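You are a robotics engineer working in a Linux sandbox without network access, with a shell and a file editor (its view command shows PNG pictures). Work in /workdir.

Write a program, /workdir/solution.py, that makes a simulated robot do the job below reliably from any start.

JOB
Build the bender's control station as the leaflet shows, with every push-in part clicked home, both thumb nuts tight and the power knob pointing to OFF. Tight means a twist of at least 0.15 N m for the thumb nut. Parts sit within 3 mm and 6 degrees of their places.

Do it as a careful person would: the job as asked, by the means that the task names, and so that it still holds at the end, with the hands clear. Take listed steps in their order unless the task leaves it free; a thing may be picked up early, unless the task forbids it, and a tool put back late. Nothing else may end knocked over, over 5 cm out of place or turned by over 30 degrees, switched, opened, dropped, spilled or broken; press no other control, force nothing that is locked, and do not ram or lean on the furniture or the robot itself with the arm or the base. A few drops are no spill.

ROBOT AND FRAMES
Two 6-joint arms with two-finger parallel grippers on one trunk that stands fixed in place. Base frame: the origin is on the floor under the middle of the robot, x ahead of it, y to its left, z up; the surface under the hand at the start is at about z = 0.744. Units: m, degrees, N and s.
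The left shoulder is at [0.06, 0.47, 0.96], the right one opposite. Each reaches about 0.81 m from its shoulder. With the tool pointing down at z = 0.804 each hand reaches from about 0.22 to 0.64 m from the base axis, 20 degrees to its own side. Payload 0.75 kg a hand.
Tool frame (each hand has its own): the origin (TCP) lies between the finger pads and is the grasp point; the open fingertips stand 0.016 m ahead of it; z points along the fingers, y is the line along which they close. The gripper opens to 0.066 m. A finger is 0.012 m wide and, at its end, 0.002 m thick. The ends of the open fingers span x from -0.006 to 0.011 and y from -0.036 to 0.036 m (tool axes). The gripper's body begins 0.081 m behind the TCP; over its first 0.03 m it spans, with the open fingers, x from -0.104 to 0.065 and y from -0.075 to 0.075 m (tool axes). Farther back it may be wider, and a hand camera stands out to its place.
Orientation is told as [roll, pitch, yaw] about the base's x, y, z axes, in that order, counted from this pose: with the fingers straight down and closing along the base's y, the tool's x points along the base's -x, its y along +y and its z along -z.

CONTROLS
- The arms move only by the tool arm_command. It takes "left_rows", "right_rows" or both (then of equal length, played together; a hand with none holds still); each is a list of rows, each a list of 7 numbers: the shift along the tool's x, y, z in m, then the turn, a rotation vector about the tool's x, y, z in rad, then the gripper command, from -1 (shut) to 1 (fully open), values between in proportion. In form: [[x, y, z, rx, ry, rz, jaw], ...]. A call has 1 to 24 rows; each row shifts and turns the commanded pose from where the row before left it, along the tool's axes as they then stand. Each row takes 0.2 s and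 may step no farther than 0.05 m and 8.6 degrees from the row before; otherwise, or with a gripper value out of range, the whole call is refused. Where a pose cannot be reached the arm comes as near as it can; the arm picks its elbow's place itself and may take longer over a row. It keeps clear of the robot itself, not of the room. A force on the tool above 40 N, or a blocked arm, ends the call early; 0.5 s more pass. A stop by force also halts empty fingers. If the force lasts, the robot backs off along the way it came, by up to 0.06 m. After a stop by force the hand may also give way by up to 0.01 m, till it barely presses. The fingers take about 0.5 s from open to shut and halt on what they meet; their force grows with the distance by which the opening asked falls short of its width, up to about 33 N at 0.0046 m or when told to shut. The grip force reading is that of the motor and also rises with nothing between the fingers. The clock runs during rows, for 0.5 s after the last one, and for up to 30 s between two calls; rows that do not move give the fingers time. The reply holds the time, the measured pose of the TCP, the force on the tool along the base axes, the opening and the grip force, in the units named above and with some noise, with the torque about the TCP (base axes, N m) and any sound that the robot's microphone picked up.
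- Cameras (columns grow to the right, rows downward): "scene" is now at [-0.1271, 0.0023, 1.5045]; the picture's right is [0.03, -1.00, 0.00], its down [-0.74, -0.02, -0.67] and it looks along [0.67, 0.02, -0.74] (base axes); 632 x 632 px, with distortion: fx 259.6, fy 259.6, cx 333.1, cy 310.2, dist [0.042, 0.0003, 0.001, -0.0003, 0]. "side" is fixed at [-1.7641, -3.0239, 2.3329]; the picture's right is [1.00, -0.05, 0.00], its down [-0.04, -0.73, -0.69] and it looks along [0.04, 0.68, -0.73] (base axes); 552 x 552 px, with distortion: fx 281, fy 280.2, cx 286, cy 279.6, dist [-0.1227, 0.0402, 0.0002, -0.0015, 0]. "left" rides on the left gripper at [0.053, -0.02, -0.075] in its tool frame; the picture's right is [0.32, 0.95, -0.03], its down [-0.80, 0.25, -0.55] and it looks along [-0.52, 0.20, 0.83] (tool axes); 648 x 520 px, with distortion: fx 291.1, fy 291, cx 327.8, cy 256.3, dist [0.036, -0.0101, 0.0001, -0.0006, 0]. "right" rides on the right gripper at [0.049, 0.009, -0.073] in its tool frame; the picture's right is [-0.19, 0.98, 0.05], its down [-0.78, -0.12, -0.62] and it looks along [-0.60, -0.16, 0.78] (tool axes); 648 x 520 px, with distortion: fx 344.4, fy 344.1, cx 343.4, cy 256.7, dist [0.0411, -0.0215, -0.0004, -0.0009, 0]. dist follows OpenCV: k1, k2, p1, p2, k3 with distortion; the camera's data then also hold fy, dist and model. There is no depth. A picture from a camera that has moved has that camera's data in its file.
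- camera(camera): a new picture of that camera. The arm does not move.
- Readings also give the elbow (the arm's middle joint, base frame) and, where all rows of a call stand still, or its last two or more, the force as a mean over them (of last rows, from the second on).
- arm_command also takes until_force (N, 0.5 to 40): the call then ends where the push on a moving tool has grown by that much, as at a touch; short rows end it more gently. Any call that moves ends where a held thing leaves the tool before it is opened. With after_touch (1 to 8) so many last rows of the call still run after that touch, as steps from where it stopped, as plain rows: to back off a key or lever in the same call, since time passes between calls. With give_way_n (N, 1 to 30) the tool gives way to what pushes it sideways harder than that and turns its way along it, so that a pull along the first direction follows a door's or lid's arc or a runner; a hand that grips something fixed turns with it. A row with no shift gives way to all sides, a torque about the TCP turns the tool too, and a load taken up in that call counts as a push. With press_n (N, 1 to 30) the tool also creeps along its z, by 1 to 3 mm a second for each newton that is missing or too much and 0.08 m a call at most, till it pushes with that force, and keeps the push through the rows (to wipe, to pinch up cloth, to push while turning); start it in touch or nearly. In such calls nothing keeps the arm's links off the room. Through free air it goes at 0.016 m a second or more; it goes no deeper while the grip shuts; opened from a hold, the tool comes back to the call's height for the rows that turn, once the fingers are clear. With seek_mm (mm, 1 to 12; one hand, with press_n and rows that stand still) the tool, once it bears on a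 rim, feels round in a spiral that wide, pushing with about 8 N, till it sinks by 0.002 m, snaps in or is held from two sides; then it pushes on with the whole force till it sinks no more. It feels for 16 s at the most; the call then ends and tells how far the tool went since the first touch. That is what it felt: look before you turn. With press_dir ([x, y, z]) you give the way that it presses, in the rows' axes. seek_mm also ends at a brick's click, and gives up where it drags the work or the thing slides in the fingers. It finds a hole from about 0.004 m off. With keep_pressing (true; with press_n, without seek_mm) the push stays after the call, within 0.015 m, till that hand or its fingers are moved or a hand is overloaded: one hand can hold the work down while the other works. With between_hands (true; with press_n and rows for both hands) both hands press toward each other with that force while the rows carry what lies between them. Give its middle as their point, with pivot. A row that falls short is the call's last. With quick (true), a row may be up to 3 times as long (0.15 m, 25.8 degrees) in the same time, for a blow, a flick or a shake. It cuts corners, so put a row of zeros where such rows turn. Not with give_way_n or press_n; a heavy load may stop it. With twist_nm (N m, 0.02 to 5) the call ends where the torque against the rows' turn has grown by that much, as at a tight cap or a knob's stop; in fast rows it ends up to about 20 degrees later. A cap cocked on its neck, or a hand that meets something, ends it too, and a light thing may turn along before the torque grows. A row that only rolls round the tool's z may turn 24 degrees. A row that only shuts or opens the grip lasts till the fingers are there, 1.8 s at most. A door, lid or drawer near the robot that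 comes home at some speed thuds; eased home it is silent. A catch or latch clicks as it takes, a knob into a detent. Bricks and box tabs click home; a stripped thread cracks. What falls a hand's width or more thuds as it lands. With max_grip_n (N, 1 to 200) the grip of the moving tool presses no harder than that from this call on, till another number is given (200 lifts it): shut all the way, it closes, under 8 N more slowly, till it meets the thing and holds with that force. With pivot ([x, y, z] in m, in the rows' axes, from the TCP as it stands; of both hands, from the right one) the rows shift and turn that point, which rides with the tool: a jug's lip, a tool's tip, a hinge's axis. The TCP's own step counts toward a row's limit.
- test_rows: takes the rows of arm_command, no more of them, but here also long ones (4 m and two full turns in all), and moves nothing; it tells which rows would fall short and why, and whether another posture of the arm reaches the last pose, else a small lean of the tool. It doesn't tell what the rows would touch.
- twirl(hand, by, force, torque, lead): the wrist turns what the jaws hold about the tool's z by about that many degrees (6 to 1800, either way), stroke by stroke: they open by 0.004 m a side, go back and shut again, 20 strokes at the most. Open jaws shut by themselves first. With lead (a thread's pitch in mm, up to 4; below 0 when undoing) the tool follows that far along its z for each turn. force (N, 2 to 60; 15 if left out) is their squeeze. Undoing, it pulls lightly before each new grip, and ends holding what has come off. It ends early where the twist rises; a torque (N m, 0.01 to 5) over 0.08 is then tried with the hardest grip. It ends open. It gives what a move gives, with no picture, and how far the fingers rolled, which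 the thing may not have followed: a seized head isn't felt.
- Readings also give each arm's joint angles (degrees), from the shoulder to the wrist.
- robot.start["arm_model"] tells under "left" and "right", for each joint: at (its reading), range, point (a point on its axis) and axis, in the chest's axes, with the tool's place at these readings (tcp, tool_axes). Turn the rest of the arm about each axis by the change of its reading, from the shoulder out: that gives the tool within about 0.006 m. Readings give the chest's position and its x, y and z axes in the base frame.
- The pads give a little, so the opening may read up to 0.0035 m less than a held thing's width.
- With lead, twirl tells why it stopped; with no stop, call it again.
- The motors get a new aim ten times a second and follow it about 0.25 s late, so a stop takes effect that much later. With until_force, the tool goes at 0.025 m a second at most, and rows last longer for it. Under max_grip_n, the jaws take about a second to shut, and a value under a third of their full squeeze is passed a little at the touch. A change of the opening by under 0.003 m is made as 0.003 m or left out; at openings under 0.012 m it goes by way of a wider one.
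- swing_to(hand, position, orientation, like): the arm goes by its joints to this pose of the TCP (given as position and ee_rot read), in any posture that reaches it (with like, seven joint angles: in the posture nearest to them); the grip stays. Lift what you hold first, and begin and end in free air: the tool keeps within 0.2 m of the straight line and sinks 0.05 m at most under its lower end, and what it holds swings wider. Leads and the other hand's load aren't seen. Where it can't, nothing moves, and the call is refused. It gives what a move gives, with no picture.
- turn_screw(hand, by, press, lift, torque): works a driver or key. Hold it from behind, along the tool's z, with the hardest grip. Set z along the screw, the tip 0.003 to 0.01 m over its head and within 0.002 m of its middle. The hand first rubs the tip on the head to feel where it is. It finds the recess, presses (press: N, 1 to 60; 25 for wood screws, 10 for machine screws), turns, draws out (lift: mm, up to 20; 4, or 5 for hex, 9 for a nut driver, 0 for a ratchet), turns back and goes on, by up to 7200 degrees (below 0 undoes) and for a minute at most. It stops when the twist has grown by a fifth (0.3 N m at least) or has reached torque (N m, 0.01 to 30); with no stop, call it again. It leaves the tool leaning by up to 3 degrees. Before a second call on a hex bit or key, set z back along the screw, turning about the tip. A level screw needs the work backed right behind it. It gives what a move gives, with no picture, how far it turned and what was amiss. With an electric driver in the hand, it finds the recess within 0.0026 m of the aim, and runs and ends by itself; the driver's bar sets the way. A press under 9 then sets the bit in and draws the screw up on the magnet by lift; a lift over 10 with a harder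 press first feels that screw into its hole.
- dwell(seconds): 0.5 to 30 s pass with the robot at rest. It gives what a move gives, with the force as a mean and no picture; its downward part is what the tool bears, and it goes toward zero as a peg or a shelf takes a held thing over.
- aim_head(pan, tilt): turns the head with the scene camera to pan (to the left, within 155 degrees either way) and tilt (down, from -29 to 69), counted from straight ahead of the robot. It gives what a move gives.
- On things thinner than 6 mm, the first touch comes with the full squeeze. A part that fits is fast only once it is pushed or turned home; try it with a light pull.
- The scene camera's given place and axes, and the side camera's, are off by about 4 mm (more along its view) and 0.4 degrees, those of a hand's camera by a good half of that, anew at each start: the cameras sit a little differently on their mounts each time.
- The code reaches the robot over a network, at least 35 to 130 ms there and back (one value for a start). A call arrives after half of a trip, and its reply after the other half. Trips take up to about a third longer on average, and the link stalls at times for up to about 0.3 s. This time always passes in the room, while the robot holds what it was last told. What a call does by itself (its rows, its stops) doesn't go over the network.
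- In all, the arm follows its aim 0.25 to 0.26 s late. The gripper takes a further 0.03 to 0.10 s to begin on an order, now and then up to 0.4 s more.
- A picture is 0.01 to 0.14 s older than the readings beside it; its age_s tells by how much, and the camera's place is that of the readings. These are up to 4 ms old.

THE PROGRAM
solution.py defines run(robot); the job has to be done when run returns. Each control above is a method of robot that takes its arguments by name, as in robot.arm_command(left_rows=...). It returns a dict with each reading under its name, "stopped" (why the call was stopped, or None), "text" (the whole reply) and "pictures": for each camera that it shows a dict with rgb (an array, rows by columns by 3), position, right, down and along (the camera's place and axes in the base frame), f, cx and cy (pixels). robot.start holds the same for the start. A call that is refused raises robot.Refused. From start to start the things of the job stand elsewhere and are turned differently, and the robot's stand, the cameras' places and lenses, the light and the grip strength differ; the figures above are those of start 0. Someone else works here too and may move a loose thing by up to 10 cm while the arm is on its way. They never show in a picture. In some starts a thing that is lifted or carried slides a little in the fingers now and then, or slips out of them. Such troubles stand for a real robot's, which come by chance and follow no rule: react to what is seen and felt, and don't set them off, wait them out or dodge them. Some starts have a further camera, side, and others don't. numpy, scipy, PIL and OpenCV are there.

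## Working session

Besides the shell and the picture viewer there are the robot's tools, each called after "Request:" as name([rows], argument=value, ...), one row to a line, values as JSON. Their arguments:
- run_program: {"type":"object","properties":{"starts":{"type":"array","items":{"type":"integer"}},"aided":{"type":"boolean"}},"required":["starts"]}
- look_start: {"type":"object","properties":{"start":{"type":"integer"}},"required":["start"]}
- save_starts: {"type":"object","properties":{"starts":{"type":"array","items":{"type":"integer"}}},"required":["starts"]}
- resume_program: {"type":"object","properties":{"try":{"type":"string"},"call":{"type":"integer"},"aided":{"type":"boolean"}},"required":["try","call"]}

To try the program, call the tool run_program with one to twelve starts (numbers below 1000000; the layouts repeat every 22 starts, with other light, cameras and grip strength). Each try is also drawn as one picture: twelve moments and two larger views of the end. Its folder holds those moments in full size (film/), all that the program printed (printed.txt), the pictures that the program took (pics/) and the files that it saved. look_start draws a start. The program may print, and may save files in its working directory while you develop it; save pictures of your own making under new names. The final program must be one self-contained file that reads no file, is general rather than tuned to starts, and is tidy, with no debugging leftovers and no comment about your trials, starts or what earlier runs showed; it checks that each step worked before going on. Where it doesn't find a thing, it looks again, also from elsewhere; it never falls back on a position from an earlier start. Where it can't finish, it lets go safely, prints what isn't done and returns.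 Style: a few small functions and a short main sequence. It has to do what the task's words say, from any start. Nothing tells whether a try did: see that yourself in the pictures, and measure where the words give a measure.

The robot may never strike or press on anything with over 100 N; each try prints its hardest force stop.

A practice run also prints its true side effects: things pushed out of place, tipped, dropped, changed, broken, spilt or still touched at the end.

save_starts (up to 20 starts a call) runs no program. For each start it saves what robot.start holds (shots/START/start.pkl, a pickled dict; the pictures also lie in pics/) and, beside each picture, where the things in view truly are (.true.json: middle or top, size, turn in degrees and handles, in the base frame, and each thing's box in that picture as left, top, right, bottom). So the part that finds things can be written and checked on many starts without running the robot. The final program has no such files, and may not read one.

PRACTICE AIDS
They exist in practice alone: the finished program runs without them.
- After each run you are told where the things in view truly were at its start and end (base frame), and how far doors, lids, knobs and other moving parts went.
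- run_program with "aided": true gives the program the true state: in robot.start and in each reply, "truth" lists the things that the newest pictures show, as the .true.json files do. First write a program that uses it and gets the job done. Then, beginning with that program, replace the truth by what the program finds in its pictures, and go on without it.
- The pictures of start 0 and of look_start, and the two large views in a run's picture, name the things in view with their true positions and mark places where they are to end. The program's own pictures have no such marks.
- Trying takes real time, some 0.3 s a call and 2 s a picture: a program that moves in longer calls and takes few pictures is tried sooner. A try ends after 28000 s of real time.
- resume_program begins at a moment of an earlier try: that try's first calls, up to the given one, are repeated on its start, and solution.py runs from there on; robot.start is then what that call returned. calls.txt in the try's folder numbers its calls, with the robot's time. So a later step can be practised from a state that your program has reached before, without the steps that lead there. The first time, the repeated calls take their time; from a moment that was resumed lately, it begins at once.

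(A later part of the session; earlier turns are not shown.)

```bash
cd /workdir/src; cat p8_skills.py
```

```text
# ---------------------------------------------------------------- handling


class Hold:
    """A thing in a hand."""

    def __init__(self, bench, arm, thing):
        self.bench, self.arm, self.thing, self.width = bench, arm, thing, arm.opening + 1.3
        self.origin, self.held = thing.pose, inv(arm.tool) @ thing.pose
        self.held[1, 3] -= apply(self.held, thing.kind.grip * thing.scale)[1]

    @property
    def pose(self):
        return self.arm.tool @ self.held

    def tool_for(self, T):
        return T @ inv(self.held)

    def feel(self):
        if self.arm.opening < 6:
            self.thing.pose, self.bench.hold = self.pose, None
            self.bench.lose(self.thing)

    def look(self):
        """Sees how the thing sits in the fingers now."""
        self.feel()
        view, thing = self.arm.look(), self.thing
        guess = view.tool @ self.held
        fast = refine(view, thing.kind.shape, guess, thing.scale, (3, 2, 1.5, 1, 1), HELD_FAST, view.tool)
        slid = max((refine(view, thing.kind.shape, shift(z=-drop) @ guess, thing.scale, (5, 4, 3, 3, 2, 2, 1.5, 1, 1), SLID, view.tool)
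                    for drop in (0, 3, 6, 9)), key=lambda fit: fit[1])
        T = (slid if slid[1] > fast[1] + 0.15 else fast)[0]
        dbg(' held', thing.kind.name, '%.2f %.2f' % (fast[1], slid[1]), 'SLID' * (T is slid[0]), off(inv(view.tool) @ fast[0], self.held)[[0, 1, 5]], off(inv(view.tool) @ slid[0], self.held), '%.1f' % self.arm.opening); snap('held', view, [(thing.kind.shape, T, thing.scale)], thing.kind.name, guess)  #D
        self.held, thing.pose = inv(view.tool) @ T, T
        return view

    def best_of(self, poses, extra=0):
        """Of poses for the thing, the one that is easiest for the hand."""
        tools = self.tool_for(np.array(poses))
        cost = relief_of(self.bench, [self.thing]).strain(self.arm, shift(z=1.5) @ tools, np.full(len(tools), self.width + 4), lenient=True)
        cost = cost + 300 * abs(tools[:, 2, 1]) + extra
        if cost.min() == np.inf:
            raise Failed(f"the {self.thing.kind.name} sits badly in the hand")
        return poses[cost.argmin()]

    def carry(self, T):
        hang = self.arm.tool[2, 3] - apply(self.pose, self.thing.kind.shape.corners * self.thing.scale)[:, 2].min()
        self.bench.travel(self.arm, self.tool_for(T), max(hang - 20, 0))
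        self.feel()

    def lower(self, T, heights, touching=False):
        self.arm.follow(self.arm.joints(self.tool_for(shift(z=heights) @ T)), touching)
        self.feel()
        return (self.pose - T)[:3, 3]

    def land(self, T):
        """Comes down on T until the thing touches or has sunk in. The shoulder sticks most, so it alone moves at the end."""
        arm = self.arm
        above, q = arm.joints(self.tool_for(shift(z=[12, 0]) @ T))
        arc = jacobian(arm.side, q + arm.errors[:6], self.held[:3, 3])[:3] @ LIFTER
        for _ in range(6):
            arm.follow([above, *np.linspace(above, q + 4 * LIFTER / arc[2], 6)])
            miss = (self.pose - T)[:3, 3]
            if norm(miss - arc * miss[2] / arc[2]) < 0.6:
                break
        free = min(arm.force[2], 3)
        for heights in [2.5, 1, -0.5, -2, -3.5], [-5, -6.5], [-8, -9.5]:
            arm.follow(q + np.outer(heights, LIFTER) / arc[2], touching=True)
            sunk = (T - self.pose)[2, 3]
            if sunk > 2.5 or arm.force[2] > free + 3.5:
                break
        e = (self.pose - T)[:3, 3]; dbg('  land', _, (miss - arc * miss[2] / arc[2])[:2], '%.1f' % miss[2], '->', (e - arc * e[2] / arc[2])[:2], 'sunk %.1f' % sunk, heights[-1], free, arm.force)  #D
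        self.feel()
        return sunk

    def sink(self, depth):
        """Notes that a touch has shown the thing to hang lower, which the camera can hardly tell along its line of sight."""
        sight = apply(self.pose, self.thing.kind.grip * self.thing.scale) - (self.arm.tool @ self.arm.mount)[:3, 3]
        self.held = inv(self.arm.tool) @ pose(at=-sight * np.clip(depth, -4, 4) / sight[2]) @ self.pose

    def press(self, force):
        done = self.arm.bear(self.arm.tool, self.held[:3, 3], force, rest=2)
        self.feel()
        return done

    def release(self, gap):
        self.arm.relax()
        self.thing.pose, self.bench.hold = self.pose, None
        self.arm.grip(self.width + gap)
        self.arm.line(self.arm.tool @ shift(z=-50), 10)


def reach_for(bench, thing, arm, grasp, width):
    """Sets the open fingers round the thing, after a close look at it."""
    arm.jaw, expected = width + 12, thing.pose
    bench.travel(arm, thing.pose @ grasp @ shift(z=-50))
    bench.check(arm.look(), thing)
    goal = thing.pose @ grasp
    if norm((goal - expected @ grasp)[:3, 3]) > 6:
        raise Failed(f"the {thing.kind.name} has moved")
    for back in 28, 18, 9, 3, 0:
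        arm.line(goal @ shift(z=-back), 5)
    for _ in range(3):
        if (abs(twist(inv(goal) @ arm.tool)[:3]) > (1, 2, 1)).any():
            arm.follow(arm.joints(goal @ shift(z=[-7, -7, -4, -2, 0])))
    dbg(' grip', tw(inv(goal) @ arm.tool), arm.force)  #D


def pick(bench, thing, arm, grasp, width):
    reach_for(bench, thing, arm, grasp, width)
    arm.grip(0, max_grip_n=200)
    dbg(' gripped %.1f of %.1f' % (arm.opening, width), tw(inv(thing.pose @ grasp) @ arm.tool), 'N', arm.robot.last[arm.side + '_gripper_force'])  #D
    if not 0.6 * width - 2 < arm.opening < width + 3:
        bench.lose(thing)
    bench.hold = Hold(bench, arm, thing)
    return bench.hold


def set_down(hold, poses):
    bench, thing = hold.bench, hold.thing
    T = hold.best_of(poses)
    hold.carry(shift(z=30) @ T)
    hold.look()
    for heights in [22, 16], [12, 8], [6, 4]:
        hold.lower(T, heights)
    hold.lower(T, [2.5, 1, -0.5, -2], touching=True)
    dbg(' put', off(hold.pose, T), hold.arm.force)  #D
    hold.release(12)
    thing.pose = T
    bench.check(hold.arm.look(), thing)


def spiral(count):
    k = np.arange(count)
    return shift(0.4 * np.sqrt(k) * np.cos(2.4 * k), 0.4 * np.sqrt(k) * np.sin(2.4 * k))


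def hover(hold, at):
    """Brings the thing over its seat and looks at both; gives the pose in which it is to sit."""
    station, kind = hold.bench.station, hold.thing.kind
    poses = kind.alike(station.seat(at))
    wound = HANDED[hold.arm.side] * hold.arm.joints(hold.tool_for(poses))[:, 5] / DEG
    seat = inv(station.pose) @ hold.best_of(poses, 5 * abs(wound + 135) * (kind is NUT_KIND))
    hold.carry(station.pose @ seat @ shift(z=kind.rim + 22))
    view = hold.look()
    if kind is not COVER_KIND:
        hold.bench.check(view, station, hold.thing.solids)
    return station.pose @ seat


def bear_down(hold, seat, rim):
    """Presses ever harder until the part clicks; tells whether it has gone into its seat rather than standing on the rim."""
    arm, heights = hold.arm, []
    for force in range(4, 30, 4):
        done = hold.press(force)
        heights.append((hold.pose - seat)[2, 3])
        dbg('  press', force, off(hold.pose, seat)[:3], arm.force)  #D
        stuck = len(heights) > 2 and heights[-1] > max(rim / 2 + 0.5, heights[-3] - 0.6)
        if arm.clicked or stuck or not done or arm.force[2] > 31:
            break
    return arm.clicked or (heights[-1] < rim - 2 and not stuck)


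def push_in(hold, at):
    """Feels the part into its seat and presses it; tells whether it clicked."""
    arm, rim, seat = hold.arm, hold.thing.kind.rim * hold.thing.scale, hover(hold, at)
    arm.clicked = False
    for offset in spiral(12):
        hold.land(offset @ seat @ shift(z=rim))
        if bear_down(hold, seat, rim):
            hold.release(6)
            return arm.clicked
        hold.sink((hold.pose - seat)[2, 3] + 0.5 - rim)
    raise Failed(f"the {hold.thing.kind.name} does not go in")


def press_home(bench, part, at):
    """Presses on a part in its seat with the shut fingers until it clicks."""
    top = apply(bench.station.seat(at), (0, 0, part.kind.shape.corners[:, 2].max() * part.scale))
    tools = np.array([leaning(top, side * DEG, lean * DEG) @ shift(-4, 0, -16) for side in range(0, 360, 15) for lean in range(-30, 31, 5)])
    relief = relief_of(bench, [part])
    costs = np.array([relief.strain(arm, tools, np.zeros(len(tools))) for arm in bench.arms])
    arm, tool = bench.arms[costs.min(1).argmin()], tools[costs.min(0).argmin()]
    arm.jaw, arm.clicked = 0, False
    bench.travel(arm, shift(z=25) @ tool)
    for height in 14, 8, 4, -3:
        arm.line(shift(z=height) @ tool, 4, touching=height < 0)
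    for force in range(6, 34, 3):
        if not arm.bear(arm.tool, (4, 0, 16), force, rest=2) or arm.clicked:
            break
        dbg('  top', force, off(arm.tool, tool)[:3], arm.force)  #D
    arm.relax()
    bench.rise(arm)
    return arm.clicked


def put_cover_on(hold, at):
    seat = hover(hold, at)
    for offset in spiral(10):
        if hold.land(offset @ seat @ shift(z=COVER_KIND.rim + 1)) > 2.5:
            hold.lower(seat, [6, 4, 2, 0, -2, -4], touching=True)
            hold.look()
            dbg('  cover', off(hold.pose, seat), hold.arm.force)  #D
            if (hold.pose - seat)[2, 3] < 2 and tilt_of(hold.pose) < DEG:
                return hold.release(12)
    raise Failed("the cover does not go on")


def start_nut(hold, at):
    """Turns the nut on its stud until a light pull shows that the thread has caught."""
    arm, seat = hold.arm, hover(hold, at)
    for offset in spiral(6):
        hold.lower(seat, [30, 33, 36])
        free = arm.force[2]
        hold.land(offset @ seat @ shift(z=NUT_KIND.rim))
        for angle in np.arange(0, 271, 45) * DEG:
            T = flat(*hold.pose[:3, 3], yaw_of(seat) - angle)
            arm.bear(hold.tool_for(T), hold.held[:3, 3], 2, rows=6)
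            dbg('  thread', tw(inv(seat) @ hold.pose), arm.force, arm.torque)  #D
        low = hold.pose
        for height in range(3, 12, 2):
            rise = hold.lower(low, [height - 1, height], touching=True)[2]
            dbg('  pull', height, '%.1f' % rise, free, arm.force)  #D
            if arm.force[2] < free - 3.5:
                return hold.release(12)
            if rise > 6:
                break
    raise Failed("the thumb nut does not catch its thread")


def grip_nut(arm, angle, force):
    """Takes a new grip with the wrist rolled back. The hand stays where the nut has drawn it, which centres it."""
    arm.relax()
    arm.grip(36)
    arm.roll(angle)
    arm.grip(0, max_grip_n=force)


def turn_nut(arm, angle, **options):
    done = arm.opening > 18 and arm.roll(angle, 15 * DEG, **options)
    if arm.opening < 18:
        raise Failed("the fingers have missed the thumb nut")
    return done


def wrench(arm, idle):
    """Turns on in small steps; tells whether the nut stood firm against well over the twist asked for."""
    grip_nut(arm, -60 * DEG, 200)
    twists = [0]
    for angle in np.arange(-58, -20, 2) * DEG:
        turn_nut(arm, angle)
        twists.append(arm.torque - idle)
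        dbg('  wrench %.1f' % (arm.q[5] / DEG), arm.torque, arm.force, '%.1f' % arm.opening)  #D
        if min(twists[-2:]) > 0.31 or min(twists[-6:]) > 0.21:
            return True
    return False


def tighten(bench, at):
    """Runs the nut down its stud stroke by stroke; tells whether it is tight."""
    station, idle = bench.station, [0.03]
    top = apply(station.seat(at), (0, 0, 22))
    arm = max(bench.arms, key=lambda arm: slack(arm.joints(leaning(top, arm.bearing(top), 0))))
    reach_for(bench, station, arm, inv(station.pose) @ leaning(top, arm.bearing(top), 0, -135 * DEG), 26)
    for _ in range(14):
        grip_nut(arm, -135 * DEG, 12)
        p = tw(inv(station.seat(at)) @ arm.tool @ DOWN)[:3]; w = arm.opening  #D
        free = turn_nut(arm, 135 * DEG, twist_nm=0.12)
        dbg('  stroke', p, tw(inv(station.seat(at)) @ arm.tool @ DOWN)[:3], '%.0f' % (arm.q[5] / DEG), arm.torque, arm.force, '%.1f %.1f' % (w, arm.opening))  #D
        if free and arm.torque < 0.1:
            idle.append(arm.torque)
        elif wrench(arm, np.median(idle)):
            return True
        if abs(arm.tool[2, 3] - top[2]) > 4.5:
            break
    return False
```

```bash
cd /workdir/src; cat p9_main.py p7_plan.py dbg.py
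```

```text
# ---------------------------------------------------------------- the job


def let_go(bench):
    """Sets down what is held and lifts the hands clear."""
    if hold := bench.hold:
        thing = hold.thing
        spots = spots_for(bench, thing) if thing in bench.loose else []
        bench.rise(hold.arm)
        hold.look()
        set_down(hold, [hold.origin] + [thing.kind.lying(np.eye(4), yaw * DEG, at, thing.scale) for at in spots for yaw in range(0, 360, 30)])
    for arm in bench.out:
        if arm.jaw == 0:
            arm.relax()
            arm.grip(arm.opening + 10)
        bench.rise(arm)


def recover(bench):
    """Frees the hands and finds the things that have moved or been lost."""
    let_go(bench)
    while bench.astray:
        bench.find_again(bench.astray[0])
        bench.astray.pop(0)
    bench.find_parts()


def insist(bench, step, *details):
    """Repeats a step until it says that it is done, getting over what goes wrong on the way."""
    trouble = Failed("it took too many moves")
    for _ in range(14):
        try:
            checkpoint(bench, step.__name__, *details)  #D
            recover(bench)
            if step(bench, *details):
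                return
        except Failed as failure:
            trouble = failure
            dbg('TROUBLE', failure)  #D
    raise trouble


def lift(bench, thing, arm, grasp, width):
    dbg('LIFT', thing.kind.name, thing.middle.round(), arm.side, 'lean %.0f' % (180 - tilt_of(thing.pose @ grasp) / DEG), (arm.joints(thing.pose @ grasp) / DEG).round())  #D
    hold = pick(bench, thing, arm, grasp, width)
    arm.line(shift(z=45) @ arm.tool, 10)
    hold.look()
    return hold


def bring_near(bench):
    """Slides the station to where both hands reach it, after taking the parts in its way aside."""
    station = bench.station
    if norm(station.pose[:2, 3] - (330, 0)) < 65 and abs(wrap(yaw_of(station.pose) + np.pi / 2)) < 30 * DEG:
        bench.reserved = [apply(station.pose, box(300, 180, 0, 9) * station.scale)]
        return True
    goal, bench.reserved, in_way, *grip = plan_drag(bench)
    dbg('DRAG', tw(goal), [p.kind.name for p in in_way], grip[0].side, tw(grip[1] @ DOWN))  #D
    if in_way:
        thing, *grip, stop = next_carry(bench, in_way)
        return set_down(lift(bench, thing, *grip), thing.kind.alike(stop))
    hold = pick(bench, station, *grip)
    bench.hold, bench.astray = None, [station]
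    for T in blend(station.pose, goal, np.arange(1, 5) / 4):
        hold.arm.line(hold.tool_for(T), 10, touching=True)
        dbg('  drag', off(hold.pose, T), hold.arm.force, hold.arm.opening)  #D
    hold.arm.line(shift(*(goal - hold.pose)[:2, 3].clip(-20, 20)) @ hold.tool_for(goal), 5, touching=True)
    hold.release(16)


def fit(bench, kind, at):
    """Makes the next carry toward having a thing of the kind in the seat; tells whether it sits there."""
    station, things = bench.station, [thing for thing in bench.loose + [bench.cover] if thing.kind is kind]
    if not bring_near(bench):
        return False
    thing, *grip, stop = next_carry(bench, things, station.seat(at))
    hold = lift(bench, thing, *grip)
    if stop is not None:
        return set_down(hold, thing.kind.alike(stop))
    if kind is COVER_KIND:
        put_cover_on(hold, at)
        bench.station, bench.astray = thing, [thing]
        return True
    if kind is NUT_KIND:
        start_nut(hold, at)
    elif not push_in(hold, at) and not press_home(bench, thing, at):
        print(f"The {kind.name} was not heard to click home.")
    thing.pose = inv(station.pose) @ station.seat(at)
    bench.loose.remove(thing)
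    station.fitted.append(thing)
    return True


def run(robot):
    robot = Spy(robot)  #D
    steps = [(kind, at) for kind in INNER + [COVER_KIND, NUT_KIND] + OUTER for at in kind.seats]
    bench = Bench(robot)  #T
    bench = restore(robot, RESUME, steps) if RESUME else Bench(robot)  #D
    try:
        bench.survey()  #T
        RESUME or bench.survey()  #D
        while steps:
            kind, at = steps[0]
            insist(bench, fit, kind, at)
            if kind is NUT_KIND:
                insist(bench, tighten, at)
            steps.pop(0)
        print("The control station is built.")
    except (Failed, robot.Refused) as trouble:
        print(f"Stopped, as {trouble}. Not done:", ", ".join(kind.name for kind, _ in steps))
    with suppress(Failed, robot.Refused):
        let_go(bench)
        final_look(bench)  #D
        bench.park()


# ---------------------------------------------------------------- planning

REGRASP = 60


class Relief:
    """How high things stand over each millimetre of the table, with several margins round them."""

    def __init__(self, solids, table):
        self.table, self.maps = table, {margin: np.zeros((1600, 1100), np.uint8) for margin in (1, 3, 7, 14)}
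        for solid in sorted(solids, key=lambda solid: solid[:, 2].max()):
            outline = cv2.convexHull((solid[:, :2] + (0, 800)).round().astype(np.int32))
            height = int(np.clip(round(solid[:, 2].max() - table), 0, 255))
            for margin, heights in self.maps.items():
                cv2.polylines(cv2.fillConvexPoly(heights, outline, height), [outline], True, height, 2 * margin)

    def clearance(self, points, margin):
        x, y = (points[..., 0] + 0.5).clip(0, 1099).astype(int), (points[..., 1] + 800.5).clip(0, 1599).astype(int)
        return (points[..., 2] - self.table - self.maps[margin][y, x]).min(-1)

    def strain(self, arm, tools, openings, lenient=False):
        """How awkward each tool pose is; endless where it is out of reach or the hand would hit something."""
        lean = 180 - tilt_of(tools) / DEG
        above = shift(z=np.maximum(self.table + CRUISE - tools[:, 2, 3], 35)) @ tools
        room = np.minimum(slack(arm.joints(tools)), slack(arm.joints(above)) + 2 * DEG) / DEG
        cost = np.where((room > 2 - 3 * lenient) & (lean < 62 + 5 * lenient), 0.4 * lean + (lean - 25).clip(0) + 1.5 * (14 - room).clip(0), np.inf)
        index = np.flatnonzero(cost < np.inf)
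        fingers = np.concatenate([(FINGER_POINTS + np.outer(openings[index] / 2, (0, 1, 0))[:, None]) * (1, side, 1) for side in (1, -1)], 1)
        fingers, body = apply(tools[index], fingers), apply(tools[index], arm.body)
        for points, margin, gap, price in ((fingers, 1, 1.2, np.inf), (fingers, 3, 1.2, 25), (fingers, 7, 1.2, 8),
                                           (body, 3 if lenient else 7, 0 if lenient else 4, np.inf), (body, 14, 12, 15)):
            cost[index] += np.where(self.clearance(points, margin) < gap, price, 0)
        return cost

    def free_spots(self):
        """Places spread over the table where a part can be set down with room round it."""
        room = cv2.distanceTransform(np.uint8(self.maps[1] == 0), cv2.DIST_L2, 5)[::5, ::5]
        y, x = np.indices(room.shape) * 5 - np.array([800, 0])[:, None, None]
        spots = {np.argmax(np.minimum(room, 60) - np.hypot(x - u, y - v) / 2) for u in (270, 370, 470, 570) for v in range(-420, 421, 70)}
        return [np.array([x.flat[k], y.flat[k], self.table]) for k in sorted(spots) if room.flat[k] > 42]


def relief_of(bench, without, more=()):
    things = [thing for thing in [bench.cover, bench.base] + bench.loose if thing not in without]
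    leaflet = [apply(bench.leaflet.pose, solid * bench.leaflet.scale) for solid in LEAFLET_ROOM]
    return Relief([solid for thing in things for solid in thing.solids] + leaflet + SURROUNDINGS + list(more), bench.cal.table)


def spots_for(bench, thing):
    return relief_of(bench, [thing], bench.reserved + bench.cleared).free_spots()


def grasp_costs(bench, relief, kind, T, seating=False, askew=True):
    """What each grasp on a thing at T costs, by arm, by alike turn and by grasp."""
    costs = []
    for arm in bench.arms:
        tools, widths, poor = kind.grasps(arm, round(bench.cal.scale, 2))
        tools = T @ tools
        cost = np.where((abs(tools[:, 2, 1]) < 0.2) & (askew | (poor < ASKEW)), poor, np.inf)
        if seating:
            cost += seating_cost(kind, tools)
        some = cost < np.inf
        cost[some] += relief.strain(arm, tools[some], widths[some] + (5 if seating else 10))
        costs.append(cost.reshape(kind.turns, -1))
    return np.array(costs)


def seating_cost(kind, tools):
    """Parts are pushed home with the hand nearly upright; a nut needs it quite upright."""
    lean = 180 - tilt_of(tools) / DEG
    if kind is COVER_KIND:
        return 0 * lean
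    return np.where(lean < (3 if kind is NUT_KIND else 39), 4 * (lean - 20).clip(0), np.inf)


def plan(bench, thing, seat=None):
    """The first carry on a thing's best way to the seat, or to a free spot: cost, arm, grasp, width, stop or None."""
    kind, relief, scale = thing.kind, relief_of(bench, [thing]), bench.cal.scale
    tools, widths, _ = kind.grasps(bench.arms[0], round(scale, 2))
    here = grasp_costs(bench, relief, kind, thing.pose)
    onward, first, stops = np.full(here[:, 0].shape, np.inf), np.full(here[:, 0].shape, -1), []
    if seat is not None:
        onward = grasp_costs(bench, relief, kind, seat, seating=True, askew=False).min(1)
    if kind in PARTS and here.min() < np.inf and (here + onward[:, None]).min() > here.min() + REGRASP + 20:
        spots = spots_for(bench, thing)
        rests = kind.rests if tilt_of(thing.pose) > 0.3 else kind.rests[:1]
        stops = [kind.lying(rest, yaw * DEG, at, scale) for rest in rests if rest[2, 2] > -0.5 for at in spots
                 for yaw in range(0, 360 // (kind.turns if rest[2, 2] > 0.99 else 1), 30)]
        handy = np.tile(here.min((0, 1)) < here.min() + 30, kind.turns)
        there = np.array([grasp_costs(bench, relief, kind, T, askew=handy).min(1) + norm(T[:3, 3] - thing.middle) / 60 for T in stops])
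        for _ in range(3):
            rest_of_way = (there + onward).min((1, 2)) + REGRASP if seat is not None else 200 * tilt_of(np.array(stops))
            by_stop = there + rest_of_way[:, None, None]
            first, onward = np.where(by_stop.min(0) < onward, by_stop.argmin(0), first), np.minimum(by_stop.min(0), onward)
    total = here + onward[:, None]
    side, turned, grasp = np.unravel_index(total.argmin(), total.shape)
    index = turned * total.shape[2] + grasp
    return total.min(), bench.arms[side], tools[index], widths[index], (stops + [None])[first[side, grasp]]


def next_carry(bench, things, seat=None):
    """The best first carry for one of the things; where none can be gripped, one that takes a neighbour away."""
    (cost, *carry), thing = min(((plan(bench, thing, seat), thing) for thing in things), key=lambda option: option[0][0])
    if cost < np.inf:
        return thing, *carry
    inward = thing.middle + 40 * unit(min((at - thing.middle for at in SHOULDER.values()), key=norm))
    bench.cleared = [rod(260, 0, TABLE + 30, *inward[:2])]
    for other in sorted(bench.loose, key=lambda other: norm(other.middle - inward)):
        if other is not thing and norm(other.middle - inward) < 140:
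            cost, *carry = plan(bench, other)
            if cost < np.inf:
                return other, *carry
    raise Failed(f"the {thing.kind.name} cannot be reached")


def plan_drag(bench):
    """Where to pull the station so that both hands reach it: goal, floor swept, parts in the way, arm, grasp, width."""
    station, options = bench.station, []
    for x, y in product((310, 335, 360), (-40, 0, 40)):
        goal = flat(x, y, station.pose[2, 3], -np.pi / 2)
        way = blend(station.pose, goal, np.linspace(0, 1, 7))
        swept = list(apply(way, box(260, 140, 0, 9) * station.scale)) + [apply(goal, box(300, 180, 0, 9) * station.scale)]
        floor = Relief(swept, bench.cal.table)
        in_way = [part for part in bench.loose if floor.clearance(np.vstack(part.solids), 7) < -4]
        relief = relief_of(bench, in_way + [station, bench.base])
        costs = np.max([grasp_costs(bench, relief, station.kind, T) for T in way], 0).reshape(2, -1)
        side, grasp = np.unravel_index(costs.argmin(), costs.shape)
        tools, widths, _ = station.kind.grasps(bench.arms[side], round(station.scale, 2))
        options.append((costs.min() + 20 * len(in_way) + (x + abs(y)) / 2, goal, swept, in_way, bench.arms[side], tools[grasp], widths[grasp]))
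    cost, *drag = min(options, key=lambda option: option[0])
    if cost == np.inf:
        raise Failed("the base cannot be reached")
    return drag

# ---- development only
import pickle, time, os, sys, traceback
np.set_printoptions(precision=2, suppress=True, linewidth=220)
LOG = []
def dbg(*a):
    with open('dbg.txt', 'a') as f: print(f'[{Spy.n}]', *a, file=f)
class Spy:
    n = 0
    def __init__(s, robot): s.r = robot; s.start = robot.start; s.Refused = robot.Refused; s.truth = robot.start.get('truth')
    def __getattr__(s, name):
        def call(**k):
            r = getattr(s.r, name)(**k); Spy.n += 1; s.last = r
            if r.get('truth'): s.truth = r['truth']
            if name != 'camera':
                for l in r['text'].split('\n'):
                    if not l.startswith(('time', 'left_', 'right_', 'chest', 'head', 'left joints', 'right joints', 'stops so far')): dbg('   >>', l)
            return r
        return call
def true_pose(t): return flat(t['centre'][0] * 1e3, t['centre'][1] * 1e3, t['foot_top_z'][0] * 1e3, t['yaw'] * DEG)
def draw(v, items, k=2, crop=None):
    im = cv2.resize(v.rgb[..., ::-1], None, fx=k, fy=k, interpolation=cv2.INTER_CUBIC); U = []
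    for sh, T, sc in items:
        u = v.edges(sh, T, sc)[1]; U.append(u)
        for p in u: cv2.circle(im, tuple(((p + .5) * k - .5).round().astype(int).tolist()), 0 if k < 3 else 1, (255, 0, 255), -1)
    if crop:
        c = (v.project(apply(items[0][1], items[0][0].corners.mean(0))) * k).astype(int); im = cv2.getRectSubPix(im, (crop, crop), (float(c[0]) + .5, float(c[1]) + .5))
    return im
def tw(T): v = twist(T); return np.r_[v[:3], v[3:] / DEG].round(2)
def off(A, B): return np.r_[A[:3, 3] - B[:3, 3], twist(A @ inv(B))[3:] / DEG].round(2)
def slim(v):
    import copy
    v = copy.copy(v); v.__dict__.pop('image', 0); v.__dict__.pop('hues',0); v.__dict__.pop('edge_maps',0); v.clear = v.clear.copy()
    if hasattr(v, 'arm'): v.side = v.arm.side; v.arm = None
    return v.__dict__
def fat(d):
    v = View.__new__(View); v.__dict__.update(d); v.__dict__.pop('image', 0); return v

RESUME = None
def snap(name, v, items, kind=None, guess=None):
    cv2.imwrite('d%04d_%s.jpg' % (Spy.n, name), draw(v, items, 1.5)[:560])
    d = slim(v); d['rgb'] = cv2.imencode('.png', d['rgb'])[1]; d['clear'] = cv2.imencode('.png', d['clear'])[1]
    pickle.dump((d, kind, guess, items[0][1], items[0][2]), open('e%04d_%s.pkl' % (Spy.n, name), 'wb'))
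def unsnap(path):
    d, *rest = pickle.load(open(path, 'rb')); d['rgb'] = cv2.imdecode(d['rgb'], -1); d['clear'] = cv2.imdecode(d['clear'], -1); return fat(d), *rest
def final_look(b):
    ims = [v.rgb[:340, ::, ::-1] for a in b.arms if (v := b.look_at(a, b.station.middle + (0, 0, 30), 200, 20, -20 * HANDED[a.side] * 2))]
    if ims: cv2.imwrite('end.jpg', np.hstack(ims))
    import resource; dbg('END cpu %.0f' % time.process_time(), 'MB', resource.getrusage(0).ru_maxrss // 1024)
def pack(b):
    th = lambda t: (t.kind.name, t.pose, t.scale, [th(f) for f in t.fitted]); every = b.big + b.loose
    return dict(n=Spy.n, arms=[{k: v for k, v in a.__dict__.items() if k != 'robot'} for a in b.arms], cal=dict(table=b.cal.table, scale=b.cal.scale, places=b.cal.places), sight=[b.cal.sightings[a] for a in b.arms],
        things=[th(t) for t in every], out=[b.arms.index(a) for a in b.out], station=every.index(b.station), astray=[every.index(t) for t in b.astray],
        rest={k: v for k, v in b.__dict__.items() if k in ('reserved', 'cleared', 'last_seen')}, hold=b.hold and (b.arms.index(b.hold.arm), every.index(b.hold.thing), {k: v for k, v in b.hold.__dict__.items() if k not in ('bench', 'arm', 'thing')}))
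def unpack(d, robot=None):
    K = {k.name: k for k in PARTS + [LEAFLET_KIND, COVER_KIND, BASE_KIND]}
    def th(x): t = Thing(K[x[0]], x[1], x[2]); t.fitted = [th(f) for f in x[3]]; return t
    b = Bench.__new__(Bench); b.robot = robot; b.arms = []
    for s in d['arms']: a = Arm.__new__(Arm); a.__dict__.update(s); a.robot = robot; b.arms.append(a)
    b.cal = Calibration(b.arms); b.cal.__dict__.update(d['cal']); b.cal.sightings = dict(zip(b.arms, d['sight'])); every = [th(x) for x in d['things']]
    b.leaflet, b.cover, b.base = b.big = every[:3]; b.loose = every[3:]; b.out = [b.arms[i] for i in d['out']]; b.station = every[d['station']]; b.astray = [every[i] for i in d['astray']]; b.__dict__.update(d['rest']); b.hold = None
    if d['hold']: h = b.hold = Hold.__new__(Hold); h.bench, h.arm, h.thing = b, b.arms[d['hold'][0]], every[d['hold'][1]]; h.__dict__.update(d['hold'][2])
    return b
def checkpoint(b, name, *a): pickle.dump(pack(b), open('c%d.pkl' % Spy.n, 'wb')); dbg('=====', name, *[getattr(x, 'name', x) for x in a], 'cpu %.0f' % time.process_time())
def keep(name, b, views): pickle.dump((pack(b), [slim(v) for v in views]), open('%s%d.pkl' % (name, Spy.n), 'wb'))
def restore(robot, path, steps):
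    d = pickle.load(open('/workdir/runs/' + path + '.pkl', 'rb')); b = unpack(d, robot); Spy.n = d['n']
    del steps[:len(b.base.fitted) + len(b.cover.fitted) + (b.station is b.cover)]
    return b
```

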